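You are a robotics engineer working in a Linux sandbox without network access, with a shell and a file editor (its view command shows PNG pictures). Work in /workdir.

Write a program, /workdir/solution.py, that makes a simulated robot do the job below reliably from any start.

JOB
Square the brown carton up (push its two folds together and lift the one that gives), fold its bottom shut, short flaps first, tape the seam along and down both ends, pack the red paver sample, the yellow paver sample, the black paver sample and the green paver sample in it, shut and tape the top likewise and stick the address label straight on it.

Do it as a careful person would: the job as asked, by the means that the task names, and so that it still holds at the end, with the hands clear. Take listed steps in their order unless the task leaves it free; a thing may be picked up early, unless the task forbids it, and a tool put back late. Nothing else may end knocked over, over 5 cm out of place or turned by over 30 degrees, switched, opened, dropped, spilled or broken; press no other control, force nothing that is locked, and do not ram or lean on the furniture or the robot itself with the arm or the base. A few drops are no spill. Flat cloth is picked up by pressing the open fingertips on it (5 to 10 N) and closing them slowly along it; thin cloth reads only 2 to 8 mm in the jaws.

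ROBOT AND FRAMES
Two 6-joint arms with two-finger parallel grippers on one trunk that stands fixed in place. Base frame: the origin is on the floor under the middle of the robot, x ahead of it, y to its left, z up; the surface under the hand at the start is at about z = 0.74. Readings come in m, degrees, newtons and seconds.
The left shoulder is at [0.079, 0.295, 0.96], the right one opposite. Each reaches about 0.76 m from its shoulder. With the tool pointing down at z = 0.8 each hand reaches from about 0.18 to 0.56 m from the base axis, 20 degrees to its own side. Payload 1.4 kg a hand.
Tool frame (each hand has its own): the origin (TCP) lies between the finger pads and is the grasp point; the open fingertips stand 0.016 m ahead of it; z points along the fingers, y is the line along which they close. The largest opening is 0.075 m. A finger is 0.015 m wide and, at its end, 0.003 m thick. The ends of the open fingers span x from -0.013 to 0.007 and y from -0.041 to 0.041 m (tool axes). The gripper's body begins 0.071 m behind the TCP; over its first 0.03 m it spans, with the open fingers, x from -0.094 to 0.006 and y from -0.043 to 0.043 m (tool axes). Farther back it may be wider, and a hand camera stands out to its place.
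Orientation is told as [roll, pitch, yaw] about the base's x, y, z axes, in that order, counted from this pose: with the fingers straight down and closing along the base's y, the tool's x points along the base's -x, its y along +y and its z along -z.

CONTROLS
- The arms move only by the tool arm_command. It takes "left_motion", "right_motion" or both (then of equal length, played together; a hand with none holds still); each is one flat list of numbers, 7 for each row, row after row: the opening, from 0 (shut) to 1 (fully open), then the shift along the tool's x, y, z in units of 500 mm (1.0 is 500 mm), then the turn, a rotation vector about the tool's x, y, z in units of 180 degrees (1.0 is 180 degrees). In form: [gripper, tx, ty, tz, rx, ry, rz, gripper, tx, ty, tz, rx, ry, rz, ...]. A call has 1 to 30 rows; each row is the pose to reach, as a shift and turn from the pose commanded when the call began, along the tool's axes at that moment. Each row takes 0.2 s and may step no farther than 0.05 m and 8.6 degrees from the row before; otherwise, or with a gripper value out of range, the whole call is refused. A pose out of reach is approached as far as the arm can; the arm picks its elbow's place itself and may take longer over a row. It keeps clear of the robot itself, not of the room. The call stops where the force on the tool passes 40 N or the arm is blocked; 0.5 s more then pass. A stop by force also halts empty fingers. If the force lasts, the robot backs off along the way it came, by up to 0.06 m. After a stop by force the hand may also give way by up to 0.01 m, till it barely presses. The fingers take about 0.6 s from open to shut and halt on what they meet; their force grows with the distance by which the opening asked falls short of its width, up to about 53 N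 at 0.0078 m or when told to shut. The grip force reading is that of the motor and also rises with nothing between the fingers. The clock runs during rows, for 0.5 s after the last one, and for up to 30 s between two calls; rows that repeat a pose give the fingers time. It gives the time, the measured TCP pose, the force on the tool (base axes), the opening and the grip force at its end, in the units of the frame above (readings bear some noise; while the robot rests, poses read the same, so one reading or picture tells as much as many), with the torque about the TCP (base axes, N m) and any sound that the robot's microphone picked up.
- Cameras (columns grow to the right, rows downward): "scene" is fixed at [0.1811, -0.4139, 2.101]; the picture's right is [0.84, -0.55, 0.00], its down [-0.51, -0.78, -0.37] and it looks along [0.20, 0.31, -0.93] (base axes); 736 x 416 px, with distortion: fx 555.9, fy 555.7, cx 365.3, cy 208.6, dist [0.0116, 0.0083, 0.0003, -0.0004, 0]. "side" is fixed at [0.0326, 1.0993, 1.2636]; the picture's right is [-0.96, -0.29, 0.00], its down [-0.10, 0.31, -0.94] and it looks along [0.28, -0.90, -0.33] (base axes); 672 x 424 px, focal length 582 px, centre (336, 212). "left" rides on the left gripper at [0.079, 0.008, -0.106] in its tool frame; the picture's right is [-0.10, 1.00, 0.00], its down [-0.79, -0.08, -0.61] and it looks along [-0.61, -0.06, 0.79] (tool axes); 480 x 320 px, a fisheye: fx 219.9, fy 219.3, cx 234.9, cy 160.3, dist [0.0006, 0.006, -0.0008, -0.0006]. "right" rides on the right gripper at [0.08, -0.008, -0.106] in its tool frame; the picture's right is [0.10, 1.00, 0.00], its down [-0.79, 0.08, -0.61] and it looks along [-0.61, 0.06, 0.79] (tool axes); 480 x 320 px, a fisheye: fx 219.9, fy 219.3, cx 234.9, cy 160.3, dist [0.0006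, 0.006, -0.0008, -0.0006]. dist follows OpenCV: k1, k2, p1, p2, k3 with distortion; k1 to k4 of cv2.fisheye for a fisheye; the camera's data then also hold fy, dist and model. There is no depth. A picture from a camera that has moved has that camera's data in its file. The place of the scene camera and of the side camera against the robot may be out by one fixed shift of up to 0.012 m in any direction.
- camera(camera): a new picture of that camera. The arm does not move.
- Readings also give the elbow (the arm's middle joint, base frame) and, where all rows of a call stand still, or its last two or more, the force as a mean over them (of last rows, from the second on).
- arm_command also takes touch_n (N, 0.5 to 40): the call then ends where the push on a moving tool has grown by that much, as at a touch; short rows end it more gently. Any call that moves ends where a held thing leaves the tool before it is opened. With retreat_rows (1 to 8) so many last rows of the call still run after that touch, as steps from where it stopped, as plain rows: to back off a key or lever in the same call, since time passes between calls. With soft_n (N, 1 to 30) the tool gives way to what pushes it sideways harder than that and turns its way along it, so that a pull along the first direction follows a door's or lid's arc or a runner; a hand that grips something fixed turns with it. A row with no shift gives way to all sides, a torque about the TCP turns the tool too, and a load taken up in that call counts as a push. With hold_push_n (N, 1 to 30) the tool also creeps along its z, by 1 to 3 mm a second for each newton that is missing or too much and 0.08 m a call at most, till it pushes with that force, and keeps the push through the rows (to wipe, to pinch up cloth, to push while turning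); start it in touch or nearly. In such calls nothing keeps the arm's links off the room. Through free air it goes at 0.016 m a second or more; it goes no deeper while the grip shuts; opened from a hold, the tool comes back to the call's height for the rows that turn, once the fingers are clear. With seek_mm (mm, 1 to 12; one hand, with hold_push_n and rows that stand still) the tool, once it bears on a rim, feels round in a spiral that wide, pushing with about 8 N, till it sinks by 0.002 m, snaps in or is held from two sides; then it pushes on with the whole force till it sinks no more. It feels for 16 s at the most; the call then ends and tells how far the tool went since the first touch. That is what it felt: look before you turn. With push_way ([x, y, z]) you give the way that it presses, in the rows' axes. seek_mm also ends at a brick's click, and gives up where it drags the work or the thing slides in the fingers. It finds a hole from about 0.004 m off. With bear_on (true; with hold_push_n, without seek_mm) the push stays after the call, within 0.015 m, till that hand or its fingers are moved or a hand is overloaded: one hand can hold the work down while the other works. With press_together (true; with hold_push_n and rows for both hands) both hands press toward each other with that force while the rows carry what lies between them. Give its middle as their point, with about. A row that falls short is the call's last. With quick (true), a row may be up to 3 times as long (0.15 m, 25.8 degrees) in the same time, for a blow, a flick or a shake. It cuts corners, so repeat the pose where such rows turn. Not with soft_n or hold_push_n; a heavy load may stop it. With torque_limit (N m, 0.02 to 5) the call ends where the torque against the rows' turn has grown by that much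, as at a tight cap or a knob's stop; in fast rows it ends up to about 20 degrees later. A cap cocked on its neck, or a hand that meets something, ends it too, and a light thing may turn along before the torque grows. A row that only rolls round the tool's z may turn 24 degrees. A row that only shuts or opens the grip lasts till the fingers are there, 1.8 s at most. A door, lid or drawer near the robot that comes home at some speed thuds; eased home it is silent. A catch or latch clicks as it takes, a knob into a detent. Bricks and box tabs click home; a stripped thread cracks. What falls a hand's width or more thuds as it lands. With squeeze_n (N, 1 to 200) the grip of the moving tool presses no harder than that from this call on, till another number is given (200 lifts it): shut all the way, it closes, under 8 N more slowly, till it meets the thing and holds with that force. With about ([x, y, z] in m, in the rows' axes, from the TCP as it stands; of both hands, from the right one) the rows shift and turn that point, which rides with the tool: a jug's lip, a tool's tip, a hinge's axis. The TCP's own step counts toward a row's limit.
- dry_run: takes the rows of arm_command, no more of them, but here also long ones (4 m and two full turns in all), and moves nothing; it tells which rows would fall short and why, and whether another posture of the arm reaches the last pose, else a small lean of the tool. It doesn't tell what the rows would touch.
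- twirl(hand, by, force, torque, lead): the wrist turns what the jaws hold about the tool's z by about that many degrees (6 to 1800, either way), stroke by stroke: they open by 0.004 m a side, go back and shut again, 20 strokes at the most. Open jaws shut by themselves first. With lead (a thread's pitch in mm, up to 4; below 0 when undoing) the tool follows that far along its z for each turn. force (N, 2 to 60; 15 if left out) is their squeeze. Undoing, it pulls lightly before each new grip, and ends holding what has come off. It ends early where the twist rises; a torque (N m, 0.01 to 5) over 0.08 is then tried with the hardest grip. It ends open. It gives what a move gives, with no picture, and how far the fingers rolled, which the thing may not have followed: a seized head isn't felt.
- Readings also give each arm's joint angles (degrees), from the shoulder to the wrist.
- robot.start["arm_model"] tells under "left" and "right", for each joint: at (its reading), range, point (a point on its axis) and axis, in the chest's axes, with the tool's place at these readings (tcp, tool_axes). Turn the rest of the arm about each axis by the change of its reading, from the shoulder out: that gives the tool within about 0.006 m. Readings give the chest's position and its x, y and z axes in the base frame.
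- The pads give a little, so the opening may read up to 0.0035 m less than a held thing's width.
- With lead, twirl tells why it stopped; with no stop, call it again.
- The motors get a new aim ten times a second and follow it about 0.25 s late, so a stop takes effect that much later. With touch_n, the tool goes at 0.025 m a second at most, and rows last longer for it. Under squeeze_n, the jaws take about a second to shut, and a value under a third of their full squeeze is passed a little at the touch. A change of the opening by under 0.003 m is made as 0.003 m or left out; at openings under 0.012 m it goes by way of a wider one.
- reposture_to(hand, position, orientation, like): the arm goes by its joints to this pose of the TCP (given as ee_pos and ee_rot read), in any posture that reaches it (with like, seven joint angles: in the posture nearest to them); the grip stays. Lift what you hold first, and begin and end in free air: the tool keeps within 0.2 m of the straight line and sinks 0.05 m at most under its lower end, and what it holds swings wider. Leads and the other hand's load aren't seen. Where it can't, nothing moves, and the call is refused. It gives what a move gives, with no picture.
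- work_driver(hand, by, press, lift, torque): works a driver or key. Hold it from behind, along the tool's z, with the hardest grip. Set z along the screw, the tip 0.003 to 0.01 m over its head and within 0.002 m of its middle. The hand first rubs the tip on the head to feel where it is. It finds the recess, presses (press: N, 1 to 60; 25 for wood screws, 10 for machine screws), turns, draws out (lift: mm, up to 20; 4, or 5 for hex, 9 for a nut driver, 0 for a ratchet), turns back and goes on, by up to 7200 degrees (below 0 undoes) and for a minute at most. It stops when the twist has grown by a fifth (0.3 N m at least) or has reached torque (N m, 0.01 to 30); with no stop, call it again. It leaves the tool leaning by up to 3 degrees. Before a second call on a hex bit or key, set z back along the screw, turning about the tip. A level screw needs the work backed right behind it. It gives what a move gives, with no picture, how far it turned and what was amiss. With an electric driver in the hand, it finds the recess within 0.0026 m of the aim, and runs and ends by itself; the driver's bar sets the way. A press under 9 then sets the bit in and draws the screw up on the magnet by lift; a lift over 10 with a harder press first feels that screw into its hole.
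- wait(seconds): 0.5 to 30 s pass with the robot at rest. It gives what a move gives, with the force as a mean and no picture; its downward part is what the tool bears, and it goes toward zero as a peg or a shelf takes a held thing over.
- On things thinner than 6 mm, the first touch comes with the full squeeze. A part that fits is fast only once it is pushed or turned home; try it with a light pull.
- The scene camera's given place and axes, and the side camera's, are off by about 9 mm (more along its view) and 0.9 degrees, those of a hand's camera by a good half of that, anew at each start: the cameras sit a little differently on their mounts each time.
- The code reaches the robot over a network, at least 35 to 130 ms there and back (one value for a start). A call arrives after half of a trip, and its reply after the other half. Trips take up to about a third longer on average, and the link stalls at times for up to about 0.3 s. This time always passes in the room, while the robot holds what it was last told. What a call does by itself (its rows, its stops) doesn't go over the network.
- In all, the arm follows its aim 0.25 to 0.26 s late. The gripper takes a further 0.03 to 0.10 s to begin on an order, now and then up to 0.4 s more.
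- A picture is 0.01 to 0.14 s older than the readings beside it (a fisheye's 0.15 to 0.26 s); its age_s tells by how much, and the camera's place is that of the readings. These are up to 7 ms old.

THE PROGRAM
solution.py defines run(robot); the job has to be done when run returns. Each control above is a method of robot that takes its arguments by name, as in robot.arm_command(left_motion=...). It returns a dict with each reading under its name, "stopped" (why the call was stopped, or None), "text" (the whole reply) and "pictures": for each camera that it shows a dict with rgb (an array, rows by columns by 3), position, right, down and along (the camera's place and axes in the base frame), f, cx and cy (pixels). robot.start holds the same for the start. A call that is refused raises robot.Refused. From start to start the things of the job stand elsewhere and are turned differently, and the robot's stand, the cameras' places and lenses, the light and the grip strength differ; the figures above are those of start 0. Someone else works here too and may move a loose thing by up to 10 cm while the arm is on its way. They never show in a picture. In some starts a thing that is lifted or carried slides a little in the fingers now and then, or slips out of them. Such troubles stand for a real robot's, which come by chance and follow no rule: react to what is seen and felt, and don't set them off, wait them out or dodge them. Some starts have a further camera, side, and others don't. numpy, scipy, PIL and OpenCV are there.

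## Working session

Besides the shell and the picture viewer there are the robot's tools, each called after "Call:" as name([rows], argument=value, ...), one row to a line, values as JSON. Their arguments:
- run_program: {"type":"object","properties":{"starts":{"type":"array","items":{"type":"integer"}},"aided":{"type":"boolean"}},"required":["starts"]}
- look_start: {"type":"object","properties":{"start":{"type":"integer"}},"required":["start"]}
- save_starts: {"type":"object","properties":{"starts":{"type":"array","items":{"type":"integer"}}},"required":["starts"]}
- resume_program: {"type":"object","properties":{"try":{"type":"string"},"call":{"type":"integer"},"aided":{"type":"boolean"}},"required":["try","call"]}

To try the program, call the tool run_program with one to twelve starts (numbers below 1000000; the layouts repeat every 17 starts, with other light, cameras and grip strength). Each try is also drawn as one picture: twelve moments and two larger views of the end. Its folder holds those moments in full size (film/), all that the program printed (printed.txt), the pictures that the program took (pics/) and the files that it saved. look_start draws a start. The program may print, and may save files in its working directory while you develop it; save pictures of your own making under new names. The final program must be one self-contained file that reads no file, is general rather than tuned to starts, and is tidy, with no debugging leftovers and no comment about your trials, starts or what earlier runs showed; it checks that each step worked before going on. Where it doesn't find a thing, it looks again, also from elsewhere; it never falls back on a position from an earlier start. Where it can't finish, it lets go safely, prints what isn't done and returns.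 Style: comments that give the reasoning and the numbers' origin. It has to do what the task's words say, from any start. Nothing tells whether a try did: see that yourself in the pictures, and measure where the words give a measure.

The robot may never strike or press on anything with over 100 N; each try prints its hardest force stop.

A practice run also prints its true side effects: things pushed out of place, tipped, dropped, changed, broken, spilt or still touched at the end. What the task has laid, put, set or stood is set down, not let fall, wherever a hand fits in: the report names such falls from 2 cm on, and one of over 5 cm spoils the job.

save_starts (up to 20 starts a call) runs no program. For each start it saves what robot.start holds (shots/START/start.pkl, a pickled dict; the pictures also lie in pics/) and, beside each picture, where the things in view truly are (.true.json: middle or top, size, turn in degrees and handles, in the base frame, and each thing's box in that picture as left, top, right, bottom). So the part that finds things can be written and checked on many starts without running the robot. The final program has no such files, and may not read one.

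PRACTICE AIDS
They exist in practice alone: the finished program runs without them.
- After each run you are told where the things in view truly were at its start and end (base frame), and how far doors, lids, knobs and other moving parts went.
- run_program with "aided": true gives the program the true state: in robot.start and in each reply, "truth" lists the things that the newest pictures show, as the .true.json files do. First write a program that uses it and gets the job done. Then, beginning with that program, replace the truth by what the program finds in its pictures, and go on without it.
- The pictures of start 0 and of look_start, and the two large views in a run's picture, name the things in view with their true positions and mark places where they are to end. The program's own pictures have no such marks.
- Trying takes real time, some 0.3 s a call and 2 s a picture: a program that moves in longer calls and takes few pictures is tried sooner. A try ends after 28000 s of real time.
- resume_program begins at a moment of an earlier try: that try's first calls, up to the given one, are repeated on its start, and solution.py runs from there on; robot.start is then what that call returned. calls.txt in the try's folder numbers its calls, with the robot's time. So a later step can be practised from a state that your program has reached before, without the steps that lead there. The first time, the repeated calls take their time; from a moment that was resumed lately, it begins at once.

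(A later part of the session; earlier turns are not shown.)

```bash
cd /workdir/dev; sed -n 420,760p job.py
```

```text
            name, depth = best(PAVERS, lambda n: -gap_to(keep_out, self.blocks_of(n)) + 0.3 * (n in behind))
            if depth < 0:
                break
            self.carrying(self.move_paver, name, keep_out)
        self.park(L)
        # The right hand works at the right fold and beside the box.
        keep_out = np.concatenate([keep_out, placed(self.flat_spot, np.array([(0.3, 0, 0, 0.04)]))] + [placed(F, np.array([(0.27, 0, 0, 0.03)])) for F in way])
        wall, gun = self.blocks(*self.at), placed(ROLLER, GUN_BALLS)

        def handy(G):
            balls = placed(G, gun)
            room = min(between(balls, keep_out) / 0.03, gap_to(balls, wall) / 0.03, (balls[:, 0].min() - self.edge + 0.05) / 0.03, (balls[:, 1].min() + 0.74) / 0.03, 1)
            return room - 9 if room < 0 else min(room, ease(R, [G @ GRIP_B, above(G @ GRIP_B, 1.1)], wall, 12), self.gun_grip(G)[1]) - abs(G.p[1] + 0.45) / 10
        self.gun_spot = best([on_table(x, y, yaw) @ Pose((0.178, -0.033, 0)) for x in np.arange(0.26, 0.48, 0.03) for y in np.arange(-0.68, -0.5, 0.025) for yaw in (25, 40, 55)], handy)[0]
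        self.carrying(self.move_gun, self.gun_spot)

    def gun_grip(self, *places):
        """The steepest grip from behind that the right hand manages at all these places of the gun, and how easy it is."""
        return best(GRIPS_A, lambda g: ease(self.rig.right, [T for G in places for T in (G @ g, above(G @ g, 1.1))], [], 12) - g.R[2, 2] / 10)

    def move_gun(self, place):
        self.take(self.rig.right, 'gun', lambda: (self.gun_grip(self.at['gun'], place)[0], 0.7, 1))
        self.gun_home = self.gun_home or self.came_from
        self.put(self.rig.right, place)

    # ---- Squaring ----

    def edge_grips(self, way, need):
        """For each hand a spot on the flat carton's edge and a style of the hand; and how many poses of the way they can follow."""
        arms, blocks = self.rig.arms, self.blocks('carton')
        pairs = ([((vec(-0.11, y, 0), X), (vec(0.26, y, 0), -X)) for y in (0, -0.07, 0.07)]
                 + [((vec(x, s * 0.124, 0), -s * Y), (vec(x, -s * 0.124, 0), s * Y)) for x in (0.075, 0.0, 0.15) for s in (1, -1)])
        styles = [(a, d, r) for d in (36, 43, 50, 60) for a in (0, -20, 20, -40, 40, -60, 60) for r in (-90, 90, -45, 45)]

        def stride(arm, spot, style):
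            """How many poses of the way the hand can follow, plus how easily."""
            worst = 1
            for i, F in enumerate(way):
                T, inward = on_edge(arm, F, spot, style), F.R @ spot[1]
                now = min(worst, 1 + 4 * T.R[:, 0] @ inward, (T.p[0] - self.edge) / 0.02)      # the tip's back corner is too slick to hold
                body = placed(T, hand_balls(0))
                now = min(now, ((body[:, 2] - body[:, 3])[body[:, 3] >= 0.01].min() - TABLE - 0.008) / 0.012)
                if now > need:
                    now = min(now, ease(arm, [T, T.shifted(-0.018 * inward), T.shifted(0.055 * Z - 0.018 * inward)], blocks, 14, 0.012))
                if now > need:       # a finger that is stiff against the table digs in when it leads, and rides up when it trails
                    climb = arm.give(T)[2]
                    now = min(now, 1.3 - max(abs(climb @ inward), climb @ course(way, i, spot[0])) / climb[2], climb[2] / 0.004)
                if now <= need:
                    return i + 0.9 * worst * (i > 0)
                worst = now
            return len(way) + 0.9 * worst

        def joint_stride(spots, two):
            Q = [np.array([a.joints_for(on_edge(a, F, spot, style)) for F in way[:int(min(o[0] for o in two))]]).reshape(-1, 6) for a, spot, (_, style) in zip(arms, spots, two)]
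            close = np.nonzero(apart(arms[0], Q[0], arms[1], Q[1]) < 0.06 * need)[0]
            return close[0] if len(close) else min(o[0] for o in two)
        reach = -1
        for spots in pairs:
            options = [sorted(((stride(a, spot, s), s) for s in styles), reverse=True)[:10] for a, spot in zip(arms, spots)]
            two, score = best(list(product(*options)), lambda two: joint_stride(spots, two))
            if score > reach + 0.1:
                plan, reach = [(spot, o[1]) for spot, o in zip(spots, two)], score
            if reach > len(way) + 0.7:
                break
        return plan, int(reach)

    def slide_carton(self):
        """Carry the flat carton to its spot between two fingertips, at the folds or, where those are out of reach, at the flaps' edges."""
        rig, arms = self.rig, self.rig.arms
        for a in arms:
            a.opening = 0
        down = 2.0
        for attempt in range(10):
            self.find('carton')
            room = self.opening_room(self.at['carton'], self.blocks('carton'))
            d, turn = self.at['carton'].gap(self.flat_spot)
            if d < 0.012 and turn < 4 or d < 0.06 and turn < 15 and room > 0.7 - 0.07 * attempt:
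                return
            for need, way in product((0.5, 0.25), self.carton_ways()):
                plan, reach = self.edge_grips(way, need)
                if reach >= min(3, len(way)):
                    break
            else:
                if room > 0.2:
                    return
                raise Failed('the hands cannot reach two edges of the flat carton')
            way = way[:reach]

            def hands(i, out=0.0, up=0.0, squeeze=0.0, down=0.0, drag=0.0):
                return [pushing(on_edge(a, way[i], spot, style, out).shifted(0, 0, up), squeeze * way[i].R @ spot[1] - down * Z + drag * course(way, i, spot[0]), TIP)
                        for a, (spot, style) in zip(arms, plan)]
            self.place_hands(*hands(0, 0.018, 0.05))
            if not self.find('carton', *arms) or self.at['carton'].gap(way[0])[0] > 0.008:
                continue
            carry = [hands(i, squeeze=4, down=down, drag=2) for i in range(reach)]
            # Pressed on the table too hard, a fingertip digs in; too lightly, it rides over the carton's edge.
            if rig.both(hands(0, 0.018, 0.006), hands(0, 0.016, 0, 1, down), hands(0, squeeze=4, down=down), *carry, v=0.06, w=15):
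                down -= 0.8
            else:
                down += 0.6 * (max(a.at.p[2] - a.goal.p[2] for a in arms) > 0.009)
                rig.both(hands(reach - 1, down=2), hands(reach - 1, 0.014, 0.004), v=0.06)
            rig.both([a.goal.shifted(0, 0, 0.05) for a in arms], v=0.1)
            self.at['carton'] = way[-1]
        raise Failed('cannot slide the flat carton into reach')

    def see_tube(self, F, corner, *arms):
        """Pose and corner angle of the carton that lies on its front wall, whether it is open as thought or has fallen flat."""
        pictures = self.look(*arms)
        flat = search(pictures, 'card', FLAT, yaw_of(F) + np.arange(-25, 26, 5), lambda xy: np.linalg.norm(xy - F.p[:2], axis=-1) < 0.2)
        fits = [fit(pictures, 'card', lying, T, [(angle, 15)]) for T, angle in ((F, corner), (F, 32), (flat, 2))]
        found = max(fits, key=lambda f: f.area)
        if found.share < 0.8:
            raise Failed('the carton is not lying where it should')
        return found.pose, found.values[0]

    def pop(self, force):
        """Push the flat carton's folds together and lift the right one."""
        rig, (L, R) = self.rig, self.rig.arms
        for _ in range(4):
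            self.slide_carton()
            left, right = fold_poses(self.at['carton'])
            self.place_hands(left(0.02, 0.06), right(0.02, 0.06))
            if self.find('carton', L, R):
                break
        F = self.at['carton']
        left, right = fold_poses(F)

        def arc(corner, f=0):
            a = np.radians(corner)
            return right(-0.15 * (1 - np.cos(a)), 0.15 * np.sin(a) - 0.002, f)
        # The robot calls an arm blocked that is 0.145 m behind its command, which limits what the soft right arm can push.
        force = min(force, 0.15 / np.linalg.norm(R.give(right(0)) @ F.R[:, 0]))
        # The left tip has to meet the lower layer, so it is pressed on the table, and it pushes less than the right one, lest it ride up.
        rig.both((left(0.02, 0.004), right(0.02, 0.006)), (left(0.012, down=4), right(0.012, down=2)), (left(0, f=2, down=6), right(0, down=2)),
                 (left(0, f=3, down=10), right(0, f=4, down=2)), v=0.05)
        if not rig.both((left(0, f=6, down=11), right(0, 0.018, 8)), *[(left(0, f=0.85 * force, down=13), right(0, up, force)) for up in (0.018, 0.034)], v=0.04):
            rig.both(*[(left(0, f=0.8 * f, down=4 + 0.4 * f), arc(a, f)) for a, f in ((15, 15), (20, 9), (30, 5), (50, 3), (70, 2), (90, 2))], v=0.05)
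            rig.go(R, arc(70), arc(50), arc(35), v=0.1)
        rig.go(R, R.goal.shifted(F.R @ vec(0.03, 0, 0.03)), R.goal.shifted(F.R @ vec(0.03, 0, 0.08)), v=0.1)
        return self.see_tube(F, 32, R)

    def bend_over(self, F, corner):
        """Bend the tube well past square: a crease keeps about half of its deepest bend."""
        rig, (L, R) = self.rig, self.rig.arms
        left = fold_poses(F)[0]
        self.box, self.bulk = F, ((-0.115, 0.115 + 0.15 * np.cos(np.radians(corner))), (-0.124, 0.124), (0, 0.005 + 0.15 * np.sin(np.radians(corner))))
        self.at.pop('carton', None)
        L.opening, R.opening = 0, 0.8
        if L.goal.gap(left(0))[0] > 0.02:
            self.travel(L, left(0.035, 0.03), left(0.015, 0.004), left(0, f=2, down=4))
        self.travel(R, vee(F, corner, 0, 0.02, 0.05))
        # Past square, the right hand's weight holds the tube on the table, and the left hand has to make way.
        rig.go(R, vee(F, corner, 0, 0.02, 0.004), *[vee(F, a, up=0.002) for a in np.linspace(corner, 88, 6)], vee(F, 93, 6), vee(F, 99, 10), v=0.08)
        rig.go(L, left(0.004, 0.003), left(0.04, 0.006), left(0.156, 0.17))
        rig.go(R, vee(F, 104, 7), *[vee(F, a, 3) for a in np.linspace(110, 148, 5)], v=0.07)
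        rig.go(R, *[vee(F, a, 1) for a in (135, 120, 105)], vee(F, 92, up=0.003), vee(F, 88, 0, 0.02, 0.05), v=0.08)
        self.bulk = ((-0.115, 0.17), (-0.124, 0.124), (0, 0.155))
        self.park(R)
        return self.see_tube(F, 80, L)

    def square_up(self):
        F, corner = self.at['carton'], 0
        for attempt in range(7):
            if corner < 15:
                self.box, self.at['carton'] = None, F
                F, corner = self.pop(min(24 + 2 * attempt, 30))
            if corner < 15:
                self.rig.go(self.rig.left, self.rig.left.goal.along(0, 0, -0.025), self.rig.left.goal.along(0, 0, -0.025).shifted(0, 0, 0.04), v=0.1)
                continue
            F, corner = self.bend_over(F, corner)
            if corner > 62:
                self.box, self.corner = F, corner
                return
        raise Failed('the carton does not stay open')

    def stand_up(self):
        """Take the upper bottom flap and tip the tube over onto its top flaps, so that the bottom is up."""
        rig, L = self.rig, self.rig.left
        for _ in range(3):
            corner = self.corner
            start = self.box.along(0.075 * np.cos(np.radians(corner)), 0, 0)
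            # The near wall stays put when the short flap squares the tube, so that is what goes to the spot.
            end = self.spot.along(0.045 - WIDE * np.cos(np.radians(corner)), -0.008, 0)
            T = tipping(start, end, 0, 30, 0, 0.008)
            L.opening = 0.8
            self.travel(L, T.along(0, 0, -0.06), T)
            L.opening = 0.3
            rig.go(L, tipping(start, end, 0, 30, 18), v=0.05)
            L.opening = 0
            rig.go(L, tipping(start, end, 0, 30), v=0.03)
            if L.width > 0.0015:
                break
            rig.grip(L, 0.8)
            rig.go(L, T.along(0, 0, -0.08))
            self.box, self.corner = self.see_tube(self.box, corner, L)
        else:
            raise Failed('cannot get hold of the bottom flap')
        rig.go(L, *[tipping(start, end, tilt, pitch, lift=lift) for tilt, pitch, lift in TIPPING], v=0.1)
        rig.grip(L, 0.4)
        rig.go(L, L.goal.along(0, 0, -0.03).shifted(0, 0, 0.05))
        self.box, self.corner = end.along(WIDE * (np.cos(np.radians(corner)) - 0.3), 0, 0), 72
        self.box_size(BOTTOM + FLAP)

    # ---- Shutting ----

    def on_box(self, T, force=0 * Z, point=TIP):
        return pushing(self.box @ T, self.box.R @ np.asarray(force, float), point)

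    def at_flap(self, side, angle, radius, across, R, f=0, off=0.004, brace=0 * Z):
        T, inward = on_flap(side, angle, self.H, radius, across, R, off)
        return self.on_box(T, f * inward + brace)

    def over_right_wall(self, angle=103, radius=0.042, f=6, off=0.004):
        """One finger of the right hand on the right flap, the other outside the wall, where it can brace the light box."""
        T, inward = on_flap('right', angle, self.H, radius, 0.033, aim(120, 56, 22), off)
        return self.on_box(T.along(0, -0.0375 * self.rig.right.opening, 0), f * inward)

    def pinch_flap(self, side, look):
        """The left hand takes a standing long flap near its left end; look() brings the box's pose up to date."""
        rig, L = self.rig, self.rig.left
        for _ in range(3):
            look()
            L.opening = 0.7
            self.travel(L, self.on_box(pinch(side, 0, self.H, 0.11)), self.on_box(pinch(side, 0, self.H)), skip=('box',))
            rig.grip(L, 0)
            if L.width > 0.0015:
                return
            rig.grip(L, 0.7)
            rig.go(L, self.on_box(pinch(side, 0, self.H, 0.12)))
        raise Failed('the left hand misses the %s flap' % side)

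    def fold_right_flap(self):
        """The left hand holds the near flap. The right flap, going in between the long ones, squares the tube."""
        rig, (L, R), H, F, hold = self.rig, self.rig.arms, self.H, self.at_flap, self.over_right_wall

        def look():
            corner = np.radians(self.see_box({**ALL_UP, 'far': -5 * (H == BOTTOM)}, L, corner=self.corner if H == BOTTOM else 88))
            self.box = self.box.along(-WIDE * np.cos(corner), WIDE * (1 - np.sin(corner)), 0)
        L.opening = 0.7
        self.travel(L, self.on_box(pinch('near', 0, H, 0.12)))
        self.pinch_flap('near', look)
        # Pushed close to the near wall, the flap bends before the tube shears too far.
        push, R.opening = aim(120, 60, 25), 0
        for more in (0, 1, 2):
            y = -0.05 + 0.009 * more      # the skewed flap shoves the tip toward the near flap's edge, where it may catch
            self.travel(R, F('right', 0, 0.058, y, push, off=0.04), F('right', 0, 0.058, y, push, off=0.022), v=0.06)
            rig.trim(R)
            rig.go(R, *[F('right', a, 0.057, y, push, f) for a, f in ((0, 0), (10, 2.5), (20, 5 + more), (35, 4.5 + more))], v=0.04)
            if R.miss < 0.02:
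                rig.go(R, F('right', 55, 0.052, -0.04, push, 3.5 + more), F('right', 72, 0.052, -0.036, push, 3.5 + more), v=0.05)
            bent = R.miss < 0.02
            rig.go(R, F('right', 45, 0.055, -0.04, push), F('right', 20 * bent, 0.06, -0.04, push, off=0.018), v=0.1)
            if bent:
                break
        else:
            raise Failed('the right short flap does not bend')
        R.opening = 0.95
        rig.go(R, hold(20, 0.06, 0, 0.02), hold(30, 0.054, 0, 0.012), v=0.1)
        self.press_right_flap(40)
        rig.grip(L, 0.3)
        rig.go(L, self.on_box(pinch('near', 0, H, 0.11)), v=0.12)

    def press_right_flap(self, start):
        rig, R, hold = self.rig, self.rig.right, self.over_right_wall
        for more in (0, 1, 2):
            rig.go(R, hold(start, 0.05, 1), hold(60, 0.048, 3 + more), hold(80, 0.045, 4 + more), hold(), v=0.06)
            if R.at.p[2] - R.goal.p[2] < 0.008:
                break
            rig.go(R, hold(60, 0.05, 0), v=0.06)
        else:
            raise Failed('the right short flap jams')
        R.opening = 0.62
        rig.go(R, hold(f=5.5))

    def fold_left_flap(self):
        """Crease the left flap against the right hand's brace, in line with it lest the box turn; it springs half way back."""
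        rig, (L, R), F = self.rig, self.rig.arms, self.at_flap
        push, held, L.opening = aim(-14, 54, 80), R.goal, 0
        rig.go(L, F('left', 0, 0.11, 0.02, push, off=0.035), v=0.12)
        for more in (0, 1, 2):
            self.see_box({**ALL_UP, 'right': 105})
            rig.go(L, F('left', 0, 0.057, 0.03, push, off=0.03), F('left', 0, 0.057, 0.03, push, off=0.018), v=0.1)
            rig.trim(L)
            for a, r, f in ((10, 0.057, 2.5), (22, 0.057, 5), (36, 0.056, 5), (55, 0.052, 4), (80, 0.046, 4.5), (107, 0.042, 6)):
                brace = (f + more) * max(np.cos(np.radians(a)), 0) * self.box.R[:, 0]
                rig.both((F('left', a, r, 0.03, push, f + more), pushing(held, -held.bears[0] - brace, TIP)), v=0.04)
                if L.miss > 0.02:
                    break
            else:
                rig.go(L, *[F('left', a, 0.045, 0.03, push) for a in (80, 55)], F('left', 50, 0.045, 0.03, push).shifted(0, 0, 0.07), v=0.1)
                return
            rig.both((F('left', 0, 0.06, 0.03, push, off=0.035), held), v=0.08)
        raise Failed('the left short flap does not bend')

    def fold_short_flaps(self):
        self.fold_right_flap()
        self.fold_left_flap()

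    def off_by(self, arm, T):
        """How far the hand stands from the pose T on the box, in the box's axes."""
        return self.box.inv() @ arm.at.p - T.p

    def bend_near_flap(self):
        """The left hand bends the near flap half way, while its inner finger holds the left short flap down. True if it has not slipped."""
        rig, L, H, P = self.rig, self.rig.left, self.H, self.on_box
        L.opening = 0.8
        rig.go(L, P(fork(H, 0, 0.11)), v=0.12)
        self.see_box({**ALL_UP, 'near': 8, 'right': 105, 'left': 65}, L)
        rig.go(L, P(fork(H, 0, 0.10)), P(fork(H, 0, 0.045)), v=0.08)
        L.opening = 0.54
        rig.go(L, P(fork(H, 0, 0.035)), P(fork(H, 0, 0.012), -2 * Z), P(fork(H, 0), -9 * Z), v=0.05)
        rig.go(L, P(fork(H, 25), -10 * Z), P(fork(H, 55), -10 * Z), w=15)
        back = [P(fork(H, 20), -5 * Z), P(fork(H, 15, 0.012)), P(fork(H, 15, 0.11, 0.005))]
        self.see_box({**ALL_UP, 'near': 42, 'right': 105, 'left': 90})
        if np.linalg.norm(self.off_by(L, fork(H, 55))) < 0.016:
            return True
        rig.go(L, *back, v=0.08, w=25)
        return False

    def take_over_near_flap(self):
        """The right hand leaves the right short flap, now caught, and presses the near flap down; true if it is down."""
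        rig, (L, R), H, P, hold = self.rig, self.rig.arms, self.H, self.on_box, self.over_right_wall

        def near(angle, f=0, off=0.004):
            """A flat hand meets the flap with the tip's rough corner. A push flatter than 0.3 : 1 would shove the box, a steeper one slip."""
            return P(on_flap('near', angle, H, 0.054, 0.045, aim(115, 33), off)[0], (0, min(0.15 + (90 - angle) / 110, 0.3) * f, -f))
        R.opening = 0.85
        rig.go(R, hold(85, 0.045, 0), hold(85, 0.045, 0).shifted(0, 0, 0.03), P(tip_at((0.085, 0.02, H + 0.1), aim(115, 42, 6))), v=0.12)
        L.opening, R.opening = 0.24, 0
        rig.both((P(fork(H, 60), -10 * Z), near(45).shifted(0, 0, 0.06)), (P(fork(H, 66, 0, -0.002), -10 * Z), near(52, off=0.025)), v=0.12, w=15)
        rig.trim(R)
        rig.both(*[(P(fork(H, 66, 0, out), -f * Z), T) for out, f, T in ((-0.002, 10, near(57)), (-0.002, 6, near(61, 5)), (0, 2, near(63, 8)))], v=0.04)
        # The least rub would drag the box, so the jaws open and rise clear of both flaps before they leave.
        L.opening, free = 0.4, fork(H, 64, 0.004, 0.009)
        rig.both((P(free), near(63, 8.5)), v=0.02)
        rig.both((P(free.along(0, 0, -0.05)), near(66, 9)), (P(fork(H, 45, 0.03, 0.01).along(0, 0, -0.07)), near(68, 9)), v=0.1)
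        if R.miss < 0.018:
            rig.go(R, near(80, 10), near(92, 13), v=0.04)
        return R.miss < 0.018

    def fold_near_flap(self):
```

```bash
cd /workdir/dev; sed -n 760,1061p job.py
```

```text
    def fold_near_flap(self):
        rig, (L, R), hold = self.rig, self.rig.arms, self.over_right_wall
        for _ in range(5):
            if self.bend_near_flap():
                if self.take_over_near_flap():
                    return
            elif not self.astray():
                continue
            # Left alone, the near flap rests at about 24 degrees and keeps the short flaps caught.
            caught = {**ALL_UP, 'near': 24, 'right': 82, 'left': 82}
            R.opening = 0.95 * (R.opening > 0)
            rig.go(R, Pose(R.goal.p, R.goal.R), R.goal.along(0, 0, -0.03).shifted(0, 0, 0.06), v=0.1)
            self.see_box(caught, L, R)
            if self.astray():
                self.set_straight(caught)
            R.opening = 0.95
            self.travel(R, hold(40, 0.06, 0).shifted(0, 0, 0.06), hold(40, 0.055, 0, 0.012))
            self.press_right_flap(70)
            L.opening = 0.8
            self.travel(L, self.on_box(fork(self.H, 0, 0.12)))
        raise Failed('the near flap does not go down')

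    def fold_far_flap(self):
        """The left hand creases the far flap, and then holds both long flaps down with a finger on each."""
        rig, (L, R), H, P = self.rig, self.rig.arms, self.H, self.on_box

        def far(angle, radius=0.05, f=0):
            return P(pinch('far', angle, H, radius), -f * Z, 0 * Z)

        def astride(y, rise, sideways=0, f=0):
            return P(straddle(H, y, rise), vec(0, -sideways, -f))
        L.opening = 0.7
        rig.go(L, L.goal.shifted(0, 0, 0.04), far(0, 0.12), v=0.12)
        self.pinch_flap('far', lambda: self.see_box({'far': -3}, L))
        rig.go(L, *[far(a, f=3) for a in (10, 30, 50, 70)], w=18)
        rig.go(L, far(50), far(37))
        rig.grip(L, 0.3)
        rig.go(L, far(37, 0.11))
        L.opening = 0.66
        for _ in range(4):
            rig.go(L, astride(0.02, 0.085), astride(0.02, 0.055), v=0.1)
            rig.go(L, astride(0.016, 0.042, 1.5, 2), astride(0.004, 0.025, 2.5, 6), astride(0, 0.01, 1, 9), astride(0, 0, 0, 12), v=0.04)
            self.see_box({})
            if (np.abs(self.off_by(L, straddle(H))) < (0.02, 0.012, 0.012)).all():
                break
            rig.go(L, astride(0.005, 0.015, 0, 3), astride(0.02, 0.055), v=0.08)
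        else:
            raise Failed('the long flaps do not lie flat')
        rig.move({R: R.line(R.goal.along(0, 0, -0.08), v=0.1), L: L.line(pushing(L.goal, -18 * Z, TIP))})
        self.box_size(H + 0.006)
        self.holding_down = L

    def fold_long_flaps(self):
        self.fold_near_flap()
        self.fold_far_flap()

    def shut(self):
        self.fold_short_flaps()
        self.fold_long_flaps()

    # ---- Taping ----

    def gun_at(self, x, z, lean, fx=0.0, fz=0.0):
        """The right hand's pose for the gun's roller on the seam's line, z above the rim, with the handle leaning to the left."""
        grip = ROLLER.inv() @ GRIP_B
        return self.on_box(Pose((x, 0, self.H + z), rot(Y, -lean) @ GUN_UP) @ grip, (fx, 0, fz), grip.inv().p)

    def roll(self, part, *poses):
        """The roller lays tape only where it presses with 4 N or more. A part counts as laid if the tape is heard
        to rip off the roll, and the box has not given way."""
        rig, R = self.rig, self.rig.right
        rig.heard = ''
        if not rig.go(R, *poses, v=0.04) and R.miss < 0.015 and 'rip' in rig.heard:
            self.laid.add(part)

    def roll_right_half(self):
        rig, R, gun = self.rig, self.rig.right, self.gun_at
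        self.travel(R, gun(0.165, -0.034, 3))
        self.see_box({}, R)
        rig.go(R, gun(0.145, -0.034, 3), v=0.05)
        rig.trim(R)
        self.roll('right wall', gun(0.127, -0.034, 3), gun(0.124, -0.034, 3, -5.5), gun(0.124, -0.006, 3, -5.5, 1))
        rig.go(R, gun(0.127, 0.002, 4, -1, 1), gun(0.128, 0.028, 8), v=0.05)      # well clear of the rim, at which the roller could jam
        rig.trim(R, tol=0.005)
        self.roll('right half', gun(0.102, 0.026, 15), gun(0.102, 0.013, 15), gun(0.102, 0.013, 15, 0, -7), gun(0.02, 0.013, 15, -0.5, -7))

    def roll_left_half(self):
        rig, (L, R), gun = self.rig, self.rig.arms, self.gun_at

        def steady(azimuth):
            return tip_at((-0.082, 0.062, self.H + 0.005), aim(azimuth, 20, -85))

        def room(azimuth):
            T = self.box @ steady(azimuth)
            reach = ease(L, [T, T.shifted(0, 0, 0.03)], self.blocks('box'), 12, 0.012)
            return reach if reach < 0.3 else min(reach, 1 + apart(L, L.joints_for(T), R, R.joints_for(gun(-0.135, -0.04, 44)))[0] / 0.03)
        # The box would slide from the roller at the left wall, so the left hand presses on it, if it has room beside the right one.
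        azimuth, easy = best((-55, -45, -35), room)
        steadied, L.opening, T = easy > 0.3, 0, steady(azimuth)
        if steadied:
            self.travel(L, self.on_box(T.shifted(0, 0, 0.03)), self.on_box(T), self.on_box(T, -20 * Z), v=0.05)
        else:
            self.park(L)
        self.roll('left half', gun(0, 0.013, 20, -0.5, -6.5), gun(-0.1, 0.013, 36, -0.5, -6.5))
        if not rig.go(R, gun(-0.106, 0.016, 37, 0, -1), gun(-0.134, 0.016, 40), v=0.04) and (steadied or self.H == TOP):
            self.roll('left wall', gun(-0.134, -0.016, 44), gun(-0.124, -0.016, 44, 2), gun(-0.122, -0.016, 44, 6), gun(-0.122, -0.04, 44, 6, -0.3))
            rig.go(R, R.goal.shifted(-0.015 * self.box.R[:, 0]), v=0.05)
        if steadied:
            rig.go(L, self.on_box(T), self.on_box(T.along(0, 0, -0.015).shifted(0, 0, 0.035)), v=0.1)
            self.park(L)
        # Drawn 0.085 m away from where it last stuck, the tape snaps on the blade.
        rig.go(R, R.goal.shifted(-0.085 * self.box.R[:, 0] + 0.01 * Z), gun(-0.22, 0.06, 36), v=0.07)
        self.see_box({})

    def lay_strip(self):
        """Roll one strip up the right wall, along the seam and down the left wall."""
        rig, (L, R), gun = self.rig, self.rig.arms, self.gun_at
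        if ease(R, [self.at['gun'] @ GRIP_B], self.blocks('gun'), 12) < 0.2:
            self.move_gun(self.gun_spot)
        self.take(R, 'gun', lambda: (GRIP_B, 0.7, 1))
        if self.holding_down:
            self.roll_right_half()
            if len(self.laid) < 2:
                rig.go(R, Pose(R.goal.p, R.goal.R), gun(0.12, 0.08, 10), v=0.1)
                return self.put(R, self.gun_spot)
            rig.go(L, Pose(L.goal.p, L.goal.R), L.goal.along(0, 0, -0.05), v=0.08)
            self.holding_down = None
        else:
            self.travel(R, gun(0.02, 0.06, 15))
            self.see_box({}, R)
            rig.go(R, gun(0.02, 0.013, 15), gun(0.02, 0.013, 15, -0.5, -7), v=0.05)
        self.roll_left_half()
        self.put(R, self.gun_spot)

    def tape(self):
        self.laid = set()
        for _ in range(3):
            self.carrying(self.lay_strip)
            if len(self.laid) == 4:
                return
            if self.H == BOTTOM and not self.holding_down:
                self.see_box({})
                self.set_straight({})
        raise Failed('the tape does not stick all along')

    # ---- Moving the empty box ----

    def clasp(self, y, force):
        """A fingertip on each end wall."""
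        self.rig.left.opening = self.rig.right.opening = 0
        self.place_hands(*end_tips(self.box, y, 0.087, 0.03))
        self.rig.both(end_tips(self.box, y, 0.087, 0.015))
        self.rig.trim(*self.rig.arms)
        self.rig.both(end_tips(self.box, y, 0.087, 0.002), end_tips(self.box, y, 0.087, 0, force), v=0.04)

    def astray(self):
        d, turn = self.box.gap(self.spot)
        return self.H == BOTTOM and (d > 0.035 or turn > 8)

    def set_straight(self, flaps):
        self.clasp(0, 5)
        self.rig.both(end_tips(self.spot, 0, 0.087, 0, 5), end_tips(self.spot, 0, 0.087), end_tips(self.spot, 0, 0.087, 0.03), v=0.04, w=12)
        self.box = self.spot
        self.see_box(flaps, *self.rig.arms)

    def swing_over(self):
        """Between two fingertips below and beside its centre of mass (0.11 m up), the box swings over by its own weight."""
        rig, end = self.rig, self.upright_spot
        self.clasp(-0.017, 8)
        rig.both(end_tips(self.box, -0.017, 0.158, 0, 8), v=0.04)
        rig.call('wait', seconds=1.5)
        # It hangs some 35 degrees short of upright, so it is rolled flat over the edge that lands first.
        rig.both(end_tips(end, -0.06, 0.155, 0, 8), v=0.06, w=15)
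        rig.both(*[end_tips(end, y, z, 0, 8) for y, z in ((-0.06, 0.116), (-0.03, 0.112), (0, 0.096), (0.017, 0.078))], v=0.04)
        rig.both(end_tips(end, 0.017, 0.08), end_tips(end, 0.017, 0.082, 0.03), v=0.05)
        self.box = end
        self.box_size(TOP + FLAP)
        self.park(rig.right)

    def turn_over(self):
        rig, L = self.rig, self.rig.left
        self.see_box({}, L)
        for _ in range(3):
            self.swing_over()
            self.travel(L, in_box(self.box, 1, 0, 0.225, 0, 46))
            self.see_box({}, L)
            # Either way up the box has the same outline, so a fingertip feels whether it is open.
            rig.go(L, in_box(self.box, 1, 0, 0.155, 0, 50), v=0.08)
            upright = L.miss < 0.012
            rig.go(L, in_box(self.box, 1, 0, 0.225, 0, 46))
            if upright:
                self.H = TOP
                return
        raise Failed('the carton does not turn over')

    # ---- Packing ----

    def pack(self, name):
        rig, L = self.rig, self.rig.left
        layer, side = divmod(PAVERS.index(name), 2)
        side, dips = 1 - 2 * side, (52, 60, 68)
        self.find(name)
        for _ in range(3):
            if self.paver_grip(L, name, dips)[2] < 0.15:
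                self.move_paver(name, placed(self.box, outline((-LONG, LONG), (-WIDE, WIDE)) + (0, 0, 0, 0.04)))
        grip = self.take(L, name, lambda: self.paver_grip(L, name, dips))
        held_dip = np.degrees(np.arcsin(-grip.R[2, 2]))
        dip = min(held_dip, 56)
        low = 0.036 + 0.035 * layer + 0.035 * np.sin(np.radians(held_dip - dip))

        def at(y, z, tilt=0, dip=dip):
            return in_box(self.box, side, y, z, tilt, dip)
        self.see_box(ALL_UP)
        in_full_view = self.box
        self.travel(L, at(0, 0.225, 0, 46))
        if self.see_box(ALL_UP) < 0.02:     # half hidden under the arm, the box is seen only well enough to tell that it has been moved
            self.box = in_full_view
        rig.go(L, at(0, 0.215, 0, 46), v=0.08)
        rig.trim(L)
        rig.go(L, at(0, 0.17, 0, 50), at(0.005, 0.135, 3, 52), at(0.036, low + 0.04, 16), v=0.08)
        rig.trim(L)
        rig.go(L, at(0.036, low, 16), v=0.05)
        self.release(L, 0.7)
        del self.at[name]
        rig.go(L, at(0.03, low + 0.04, 16), at(0.005, 0.135, 3, 52), at(0, 0.17, 0, 50), at(0, 0.225, 0, 46), v=0.1)

    # ---- The label ----

    def stick_label(self):
        rig, (L, R), P = self.rig, self.rig.arms, self.on_box
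        H = TOP + 0.002
        self.park(R)
        self.see_box({})
        L.opening = 0.4
        self.find('label')
        for _ in range(4):
            def at(x, up=0.0):
                return self.at['label'] @ tip_at((x, 0, 0.075 + up), aim(0, dip, roll))

            def easy(style):
                poses = [self.at['label'] @ tip_at((x, 0, z), aim(0, *style)) for x, z in ((-0.075, 0.085), (-0.038, 0.075))]
                return ease(L, poses, self.blocks('label'), 12, 0.012) - style[0] / 100 + style[1] / 1000
            dip, roll = best([(d, r) for d in (28, 36, 44, 52) for r in (90, -90)], easy)[0]
            self.travel(L, at(-0.08, 0.015))
            if self.find('label', L):
                break
        rig.go(L, at(-0.07, 0.003), v=0.05)
        rig.trim(L)
        rig.go(L, at(-0.038), v=0.05)
        rig.trim(L)
        rig.grip(L, 0, rows=5)
        rig.go(L, at(-0.038, 0.015), at(-0.05, 0.04), v=0.03)
        rig.go(L, at(-0.10, 0.10), v=0.06)
        L.carried = np.array([(0, 0, z, 0.04) for z in (0.04, 0.08)])

        def hanging(h):
            """The hand h over the top, so placed that the label's free end stays on its mark."""
            return P(tip_at((0.058 - np.sqrt(0.097 ** 2 - min(h, 0.064) ** 2), 0.032, H + h), aim(0, 28, roll)))

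        def dab(x, up=0.0, f=0.0):
            return P(tip_at((x, 0.028, H + 0.002 + up), aim(130, 55, 15)), -f * Z)
        self.travel(L, hanging(0.11))
        R.opening = 0
        self.travel(R, dab(0.11, 0.08))
        rig.go(L, hanging(0.075), v=0.06)
        rig.trim(L)
        rig.go(L, *[hanging(h) for h in (0.064, 0.055, 0.045, 0.03, 0.018, 0.006)], v=0.03)
        L.carried = np.zeros((0, 4))
        for x in (0.045, 0.015, -0.015, -0.045):
            rig.go(R, dab(x, 0.02), dab(x), dab(x, f=7), v=0.06)
            if x == 0.015:
                rig.grip(L, 0.12)
                rig.go(L, hanging(0.009).shifted(self.box.R @ vec(-0.035, 0, 0)), v=0.02)
                rig.go(L, L.goal.along(0, 0, -0.07).shifted(0, 0, 0.03))
            rig.go(R, dab(x), dab(x, 0.02), v=0.06)
        rig.go(R, dab(0.0, 0.08))

    def label(self):
        L, R = self.rig.arms
        for _ in range(3):
            self.stick_label()
            self.park(L)
            self.park(R)
            self.see_box({})
            found = fit(self.look(), 'white', lambda: [LABEL[0] * (1, 1, 0) + TOP * Z], self.box.along(0, 0.03, 0))
            if found.share > 0.6:
                if found.pose.gap(self.box)[1] > 10:
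                    raise Failed('the label sits askew')
                return
        raise Failed('the label does not come to lie on the carton')

    def tidy(self):
        L, R = self.rig.arms
        self.park(L)
        self.carrying(self.move_gun, self.gun_home)
        self.park(R)

    def steps(self):
        return [('look the table over', self.survey), ('make room', self.make_room), ('square the carton up', self.square_up),
                ('stand it bottom up', self.stand_up), ('fold the bottom shut', self.shut), ('tape the bottom', self.tape),
                ('turn the carton upright', self.turn_over), *[('pack the %s paver' % name, lambda name=name: self.carrying(self.pack, name)) for name in PAVERS],
                ('fold the top shut', self.shut), ('tape the top', self.tape), ('stick the label on', self.label), ('put the tape gun back', self.tidy)]
```

```bash
cd /workdir/dev; cat core.py
```

```text
import re
from reg import *

PARK = vec(-75, 5, 90, 70, 90, 0)
SURVEY = {'left': [[-45, 12, 124, 49, 53, 52], [1, 39, 83, 58, 50, 63], [9, -11, 144, 18, 77, 111], [38, 5, 118, 35, 115, 50], [27, 22, 91, 52, 109, 26], [19, 42, 51, 81, 119, 41], [26, 12, 130, -9, 110, -83], [13, 34, 70, 73, 65, -105], [4, 44, 67, 78, 55, -88]],
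          'right': [[-47, 17, 116, 41, 49, 42], [0, 7, 128, 36, 51, 86], [36, 19, 78, 82, 117, 49], [24, 25, 73, 62, 104, 33], [12, 33, 63, 71, 59, -37], [41, 0, 136, 21, 124, -109], [20, 0, 141, -2, 95, -107], [0, 35, 70, 71, 60, -112], [-20, 34, 81, 80, 75, -102]]}
FLEX = vec(0, 0.05, 0.05, 0.27, 0.1, 0.1)
PLAY = vec(0.16, 0.07, 0.07, 0.07, 0.07, 0.07)
DRAG = vec(0.35, 0.7, 0.8, 1.4, 1.2, 1.3)
STIFF = vec(80, 80, 80, 10, 10, 10)
TIP = vec(-0.003, 0, 0.014)
MARKS = np.array([[3.5, -40.1, 15.1], [3.5, 40.1, 15.1], [3.3, -62.3, -70.8], [4.0, 63.4, -63.2]]) / 1000


class Failed(Exception):
    pass


class Upset(Failed):
    pass


def weight_torque(kin, q, masses):
    T, P, A = kin.frames(q)
    tau = np.zeros(6)
    for j, m, c in masses(T, P):
        d = c - P[:j + 1]
        tau[:j + 1] += 9.81 * m * (A[:j + 1, 1] * d[:, 0] - A[:j + 1, 0] * d[:, 1])
    return tau


def link_masses(T, P):
    return ((1, 1.2, (P[1] + P[2]) / 2), (2, 0.9, (P[2] + P[3]) / 2), (3, 0.45, (P[3] + P[4]) / 2),
            (4, 0.4, P[4]), (5, 0.7, T @ vec(-0.044, 0, -0.09)))


def pushing(T, force, point):
    T = Pose(T.p, T.R)
    T.bears = (-np.asarray(force, float), point)
    return T


def steps(a, b, v=0.2, w=35, least=1):
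    d, ang = a.gap(b)
    fa, fb = getattr(a, 'bears', None), getattr(b, 'bears', None)
    point = (fb or fa or (0, 0 * Z))[1]
    fa, fb = (f[0] if f else 0 * Z for f in (fa, fb))
    n = max(int(max(d / (v * 0.2), ang / (w * 0.2), np.linalg.norm(fb - fa) / 3)) + 1, least)
    return [pushing(a.toward(b, t), -fa - t * (fb - fa), point) for t in np.arange(1, n + 1) / n]


def through(start, poses, v=0.2, w=35):
    out = []
    for T in poses:
        out += steps(out[-1] if out else start, T, v, w)
    return out


class Arm:
    def __init__(self, side, reading):
        self.side, self.kin = side, Kinematics(side)
        self.offset, self.base, self.mount = np.zeros(6), Pose(), None
        self.opening = 1.0
        self.load, self.carried = (0.0, 0 * Z), np.zeros((0, 4))
        self.bias, self.lead = np.zeros(6), np.zeros(6)
        self.read(reading)
        self.cmd, self.first, self.unsure = self.motor, self.q, True
        self.goal = self.at

    def read(self, r):
        s = self.side
        if s + '_ee_pos' in r:
            self.motor = Pose(r[s + '_ee_pos'], rpy_to_R(r[s + '_ee_rot']))
            q = self.kin.inverse(self.motor)
            rough = np.array(r[s + '_joint angles'])[[0, 1, 3, 4, 5, 6]]
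            self.q = rough if q is None or np.abs(q - rough).max() > 0.3 else (q + rough) / 2
            self.force, self.torque = np.array(r[s + '_ft_force']), np.array(r[s + '_ft_torque'])
            self.width, self.squeeze = r[s + '_grip_width'], r[s + '_grasp_force']

    def load_torque(self, q, push=None):
        T, P, A = self.kin.frames(q)
        tau = np.zeros(6)
        for force, point in ((-9.81 * self.load[0] * Z, self.load[1]), push or (0 * Z, 0 * Z)):
            tau += (np.cross(T @ point - P, force) * A).sum(1)
        return tau

    def bend(self, q):
        return self.offset + FLEX * (weight_torque(self.kin, q, link_masses) + self.load_torque(q))

    def pose_of(self, q):
        return self.base @ self.kin.forward(q + self.bend(q))

    @property
    def at(self):
        return self.pose_of(self.q)

    @property
    def miss(self):
        return self.at.gap(self.goal)[0]

    def joints_for(self, T):
        q = self.kin.inverse(self.base.inv() @ T)
        return None if q is None else q - self.bend(q)

    def margin(self, T):
        q = self.kin.inverse(self.base.inv() @ T)
        if q is None:
            return -99.0
        q = q - self.offset
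        return min((q - self.kin.LOW).min(), (self.kin.HIGH - q).min(), q[2] - 22)

    def give(self, T):
        """Compliance matrix (m / N) of the soft joints at the fingertip."""
        tool, P, A = self.kin.frames(self.kin.inverse(self.base.inv() @ T))
        J = np.cross(A, tool @ TIP - P)
        return J.T / STIFF @ J

    def line(self, *poses, v=0.2, w=35):
        return through(self.goal, poses, v, w)

    def swing(self, T, v=0.2, w=35, start=None):
        q0, q1 = self.joints_for(start or self.goal), self.joints_for(T)
        if q1 is None:
            raise Failed('the %s hand cannot reach %s' % (self.side, T))
        P = [self.pose_of(q0 + (q1 - q0) * t) for t in np.linspace(0, 1, 9)]
        d, ang = np.max([a.gap(b) for a, b in zip(P, P[1:])], 0) * 8
        n = int(max(d / (v * 0.2), ang / (w * 0.2))) + 1
        return [self.pose_of(q0 + (q1 - q0) * (i + 1) / n) for i in range(n)]

    def motor_rows(self, path, rest):
        """Poses to command so that the hand truly follows the path."""
        last = self.joints_for(self.goal)
        rows = []
        for T in path + [path[-1]] * rest:
            q = self.joints_for(T)
            if q is None:
                raise Failed('the %s hand cannot reach %s' % (self.side, T))
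            if last is not None:
                self.lead = np.clip(self.lead + 3 * (q - last), -DRAG, DRAG)
            if rest and len(rows) == len(path) + rest - 1:
                self.lead = np.zeros(6)
            last = q
            q = q + self.lead + self.bias - np.degrees(self.load_torque(q, getattr(T, 'bears', None)) / STIFF)
            q = np.clip(q, np.maximum(self.kin.LOW + 0.3, [-999, -999, 17, -999, -999, -999]), self.kin.HIGH - 0.3)
            rows.append(self.kin.forward(q))
        return rows


class Rig:
    def __init__(self, robot):
        self.robot = robot
        self.left, self.right = Arm('left', robot.start), Arm('right', robot.start)
        self.arms = (self.left, self.right)
        self.scene_pose = None
        self.heard = ''

    def other(self, arm):
        return self.left if arm is self.right else self.right

    def call(self, name, **kw):
        r = getattr(self.robot, name)(**kw)
        self.heard += str(r.get('heard') or '')
        for a in self.arms:
            a.read(r)
        return r

    def send(self, rows, **kw):
        """Play motor poses, 30 rows a call; the reason if the robot stopped them."""
        while True:
            fine = {a: [a.cmd] for a in rows}
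            for row in zip(*rows.values()):
                d, ang = np.max([p[-1].gap(T) for p, T in zip(fine.values(), row)], 0)
                k = int(max(d / 0.048, ang / 8.3)) + 1
                for p, T in zip(fine.values(), row):
                    p += [p[-1].toward(T, j / k) for j in range(1, k + 1)]
            total = len(p) - 1
            size = -(-total // -(-total // 30))
            motion = {}
            for a, p in fine.items():
                D = [a.cmd.inv() @ T for T in p[1:size + 1]]
                motion[a.side + '_motion'] = [float(x) for T in D for x in (a.opening, *(T.p / 0.5), *(rotvec(T.R) / np.pi))]
            reply = self.call('arm_command', **motion, **kw)
            stop, short = reply['stopped'], re.search(r'(left|right) hand out of reach.*?row (\d+).*?short by ([\d.]+) m', reply['text'])
            if short and not stop:      # such a row is the call's last, and its command ends somewhere on its way
                row = int(short.group(2))
                for a, p in fine.items():
                    left_over = float(short.group(3)) / (p[row].gap(p[row - 1])[0] + 1e-6) * (a.side == short.group(1))
                    a.cmd, a.goal, a.lead, a.unsure = p[row].toward(p[row - 1], min(left_over, 1)), a.at, np.zeros(6), True
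                return short.group(0)
            if not stop:
                for a, p in fine.items():
                    a.cmd = p[size]
                if size == total:
                    return None
                rows = {a: p[size + 1:] for a, p in fine.items()}
                continue
            # Any stop sets the commands of both hands to where the hands are.
            row = re.search(r'row (\d+)', stop)
            row = min(int(row.group(1)), size) if row else size
            idle = {a: a.cmd for a in self.arms if a not in rows}
            for a in self.arms:
                a.cmd, a.unsure = a.motor, True
            if 'left the tool' in stop and not any(a.load[0] for a in rows):     # a flap leaves the fingers often
                rows = {a: p[row:] for a, p in fine.items()}
                rows.update({a: [T] * (total + 1 - row) for a, T in idle.items()})
                continue
            for a, p in fine.items():
                if "row's line" in stop:
                    line = [S.toward(T, t) for S, T in zip(p, p[1:row + 1]) for t in np.linspace(0, 1, 11)]
                    a.cmd = min(line, key=lambda T: np.linalg.norm(T.p - a.motor.p))
                a.goal, a.lead = a.at, np.zeros(6)
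            for a, T in idle.items():
                if "row's line" in stop and T.gap(a.cmd)[0] > 0.008:
                    self.send({a: [T] * 2})
                else:
                    a.goal = a.at
            return stop

    def move(self, paths, rest=2, **kw):
        n = max(len(p) for p in paths.values())
        stop = self.send({a: a.motor_rows(list(p) + [p[-1]] * (n - len(p)), rest) for a, p in paths.items()}, **kw)
        if not stop:
            for a, p in paths.items():
                a.goal = p[-1]
        for a in paths:
            if a.load[0] and (a.width < 0.012 or 'left the tool' in (stop or '')):
                raise Upset('the %s hand lost its load' % a.side)
        return stop

    def go(self, arm, *poses, v=0.2, w=35, **kw):
        return self.move({arm: arm.line(*poses, v=v, w=w)}, **kw)

    def both(self, *pairs, v=0.2, w=35, **kw):
        """Both hands pass their poses, given as (left, right), at the same moments."""
        paths = {a: [a.goal] for a in self.arms}
        for pair in pairs:
            n = max(len(steps(p[-1], T, v, w)) for p, T in zip(paths.values(), pair))
            for p, T in zip(paths.values(), pair):
                p += steps(p[-1], T, v, w, n)
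        return self.move({a: p[1:] for a, p in paths.items()}, **kw)

    def jump(self, arm, T, **kw):
        return self.move({arm: arm.swing(T)}, **kw)

    def grip(self, arm, opening, rows=3, **kw):
        arm.opening = opening
        return self.move({arm: [arm.goal] * rows}, rest=0, **kw)

    def trim(self, *arms, tol=0.0015, tries=2):
        """Take out what friction and load left between the goal and the hand (free air only)."""
        for _ in range(tries):
            off = [a for a in arms if a.miss > tol or a.at.gap(a.goal)[1] > 1.0]
            if not off:
                return
            for a in off:
                e = a.joints_for(a.goal) - a.q
                a.lead = np.clip(4 * e, -DRAG, DRAG)
                a.bias += e - np.clip(e, -DRAG, DRAG)
            self.move({a: [a.goal] * 2 for a in off})

    def resync(self, arm):
        """Commands are relative; where the last one is not known exactly, an absolute one (in free air) makes it known."""
        if not arm.unsure:
            return
        q = arm.joints_for(arm.goal) - np.degrees(arm.load_torque(arm.q) / STIFF)
        T = arm.kin.forward(q)
        try:
            self.call('reposture_to', hand=arm.side, position=T.p.tolist(), orientation=[float(x) for x in R_to_rpy(T.R)], like=np.insert(q, 2, 0).tolist())
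        except self.robot.Refused:
            return
        arm.cmd, arm.bias, arm.lead, arm.unsure = T, np.zeros(6), np.zeros(6), False

    def look(self, camera):
        p = Picture(self.call('camera', camera=camera)['pictures'][camera])
        for a in self.arms:
            if a.side == camera:
                p.q, p.lag = a.q, np.tanh((a.q - a.kin.inverse(a.cmd)) / 0.3)
                if a.mount is None:
                    a.mount = a.motor.inv() @ p.pose
                p.pose = a.pose_of(a.q + PLAY * p.lag) @ a.mount
        if camera == 'scene' and self.scene_pose:
            p.pose = self.scene_pose
        return p

    def park(self, *arms):
        self.move({a: a.swing(a.pose_of(PARK)) for a in arms or self.arms})


def finger_marks(pictures):
    """Pixels of the two fingertips and the fingers' two outer corners; the hand stays put in its own pictures."""
    g = np.percentile(np.array([p.rgb.max(-1) for p in pictures], np.float32), 85, axis=0)
    g = cv2.resize(g.astype(np.float32), None, fx=4, fy=4, interpolation=cv2.INTER_CUBIC)
    dark, light = np.median(g[1080:1200, 760:1160]), np.median(g[200:400, 500:1400])
    n, lab = cv2.connectedComponents((g < 0.55 * dark + 0.45 * light).astype(np.uint8))
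    hand = lab == np.bincount(lab[1080:1200, 760:1160].ravel(), minlength=n)[1:].argmax() + 1
    v, u = np.nonzero(hand[:1100])
    marks = []
    for side, dv, du in ((-1, 1, 0), (1, 1, 0), (-1, 0, 1), (1, 0, 1)):
        half = (u - 940) * side > 0
        s = (-dv * v + du * side * u)[half]
        top = s > s.max() - 4
        marks.append((u[half][top].mean(), v[half][top].mean()))
    return (np.array(marks) + 0.5) / 4 - 0.5


def level_hit(T, rays, z=TABLE):
    d = rays @ T.R.T
    return (T.p + d * ((z - T.p[2]) / d[:, 2])[:, None])[:, :2]


def calibrate(rig, scene, shots):
    """Fit the scene camera's pose and each arm's joint zeros, base and camera mount to the pictures."""
    grid = Grid()
    ref = texture(scene, grid)[0]
    given = scene.pose
    mounts = {a: a.mount for a in rig.arms}
    marks = {a: shots[a][0].local_rays(finger_marks(shots[a])) for a in rig.arms}
    spread = np.r_[[0.009] * 3, [0.012] * 3, np.tile(np.r_[0.008, 0.015, 0.015, [0.04] * 3, [0.006] * 3, [0.008] * 3, 0.012, 0.012, 0.006, 0.004, 0.006], 2)]

    def apply(z):
        x = z * spread
        for a, y in zip(rig.arms, (x[6:23], x[23:])):
            a.offset, a.mount = np.degrees(y[:6]), nudged(mounts[a], y[6:12])
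            a.base = Pose().turned(X, np.degrees(y[15]), a.kin.base).turned(Y, np.degrees(y[16]) - 0.5, a.kin.base).shifted(y[12:15])
            # The hand's axes are read degrees off, its place only millimetres: so the likeliest base undoes the joints' shift.
            a.base = a.base.shifted(a.kin.forward(a.first).p - a.kin.forward(a.first + a.offset).p)
        return nudged(given, x[:6])

    def camera_pose(a, p):
        return a.pose_of(p.q + PLAY * p.lag) @ a.mount

    def misses(z):
        S = apply(z)
        return [level_hit(camera_pose(a, p), rays) - level_hit(S, seen) for a, p, rays, seen in pairs]

    def residual(z):
        out = [m.ravel() / 0.006 for m in misses(z)]
        for a in rig.arms:
            d = a.mount.inv() @ (MARKS if a is rig.right else MARKS[[1, 0, 3, 2]] * [1, -1, 1])
            out.append((d / np.linalg.norm(d, axis=1)[:, None] - marks[a]).ravel() / 0.002)
        return np.concatenate(out + [z])

    z = np.zeros(len(spread))
    for final in (False, True):
        scene.pose = apply(z)
        ref = texture(scene, grid)[0]
        pairs = []
        for a in rig.arms:
            for p in shots[a]:
                found = locate(p, ref, grid, camera_pose(a, p), final)
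                if found and len(found[1]) >= 20:
                    pick = np.random.default_rng(0).permutation(len(found[1]))[:60]
                    pairs.append((a, p, p.local_rays(found[1][pick]), scene.local_rays(scene.project(found[2][pick]))))
        for _ in range(3):
            z = least_squares(residual, z, max_nfev=4, loss='soft_l1', f_scale=2.0).x
            rms = np.array([np.sqrt((m ** 2).mean()) for m in misses(z)])
            if rms.max() < 0.003:
                break
            pairs.pop(rms.argmax())
    rig.scene_pose = scene.pose = apply(z)
    for a in rig.arms:
        a.goal = a.pose_of(a.kin.inverse(a.cmd))
        for p in shots[a]:
            p.pose = camera_pose(a, p)
    return min(sum(p[0] is a for p in pairs) for a in rig.arms)
```

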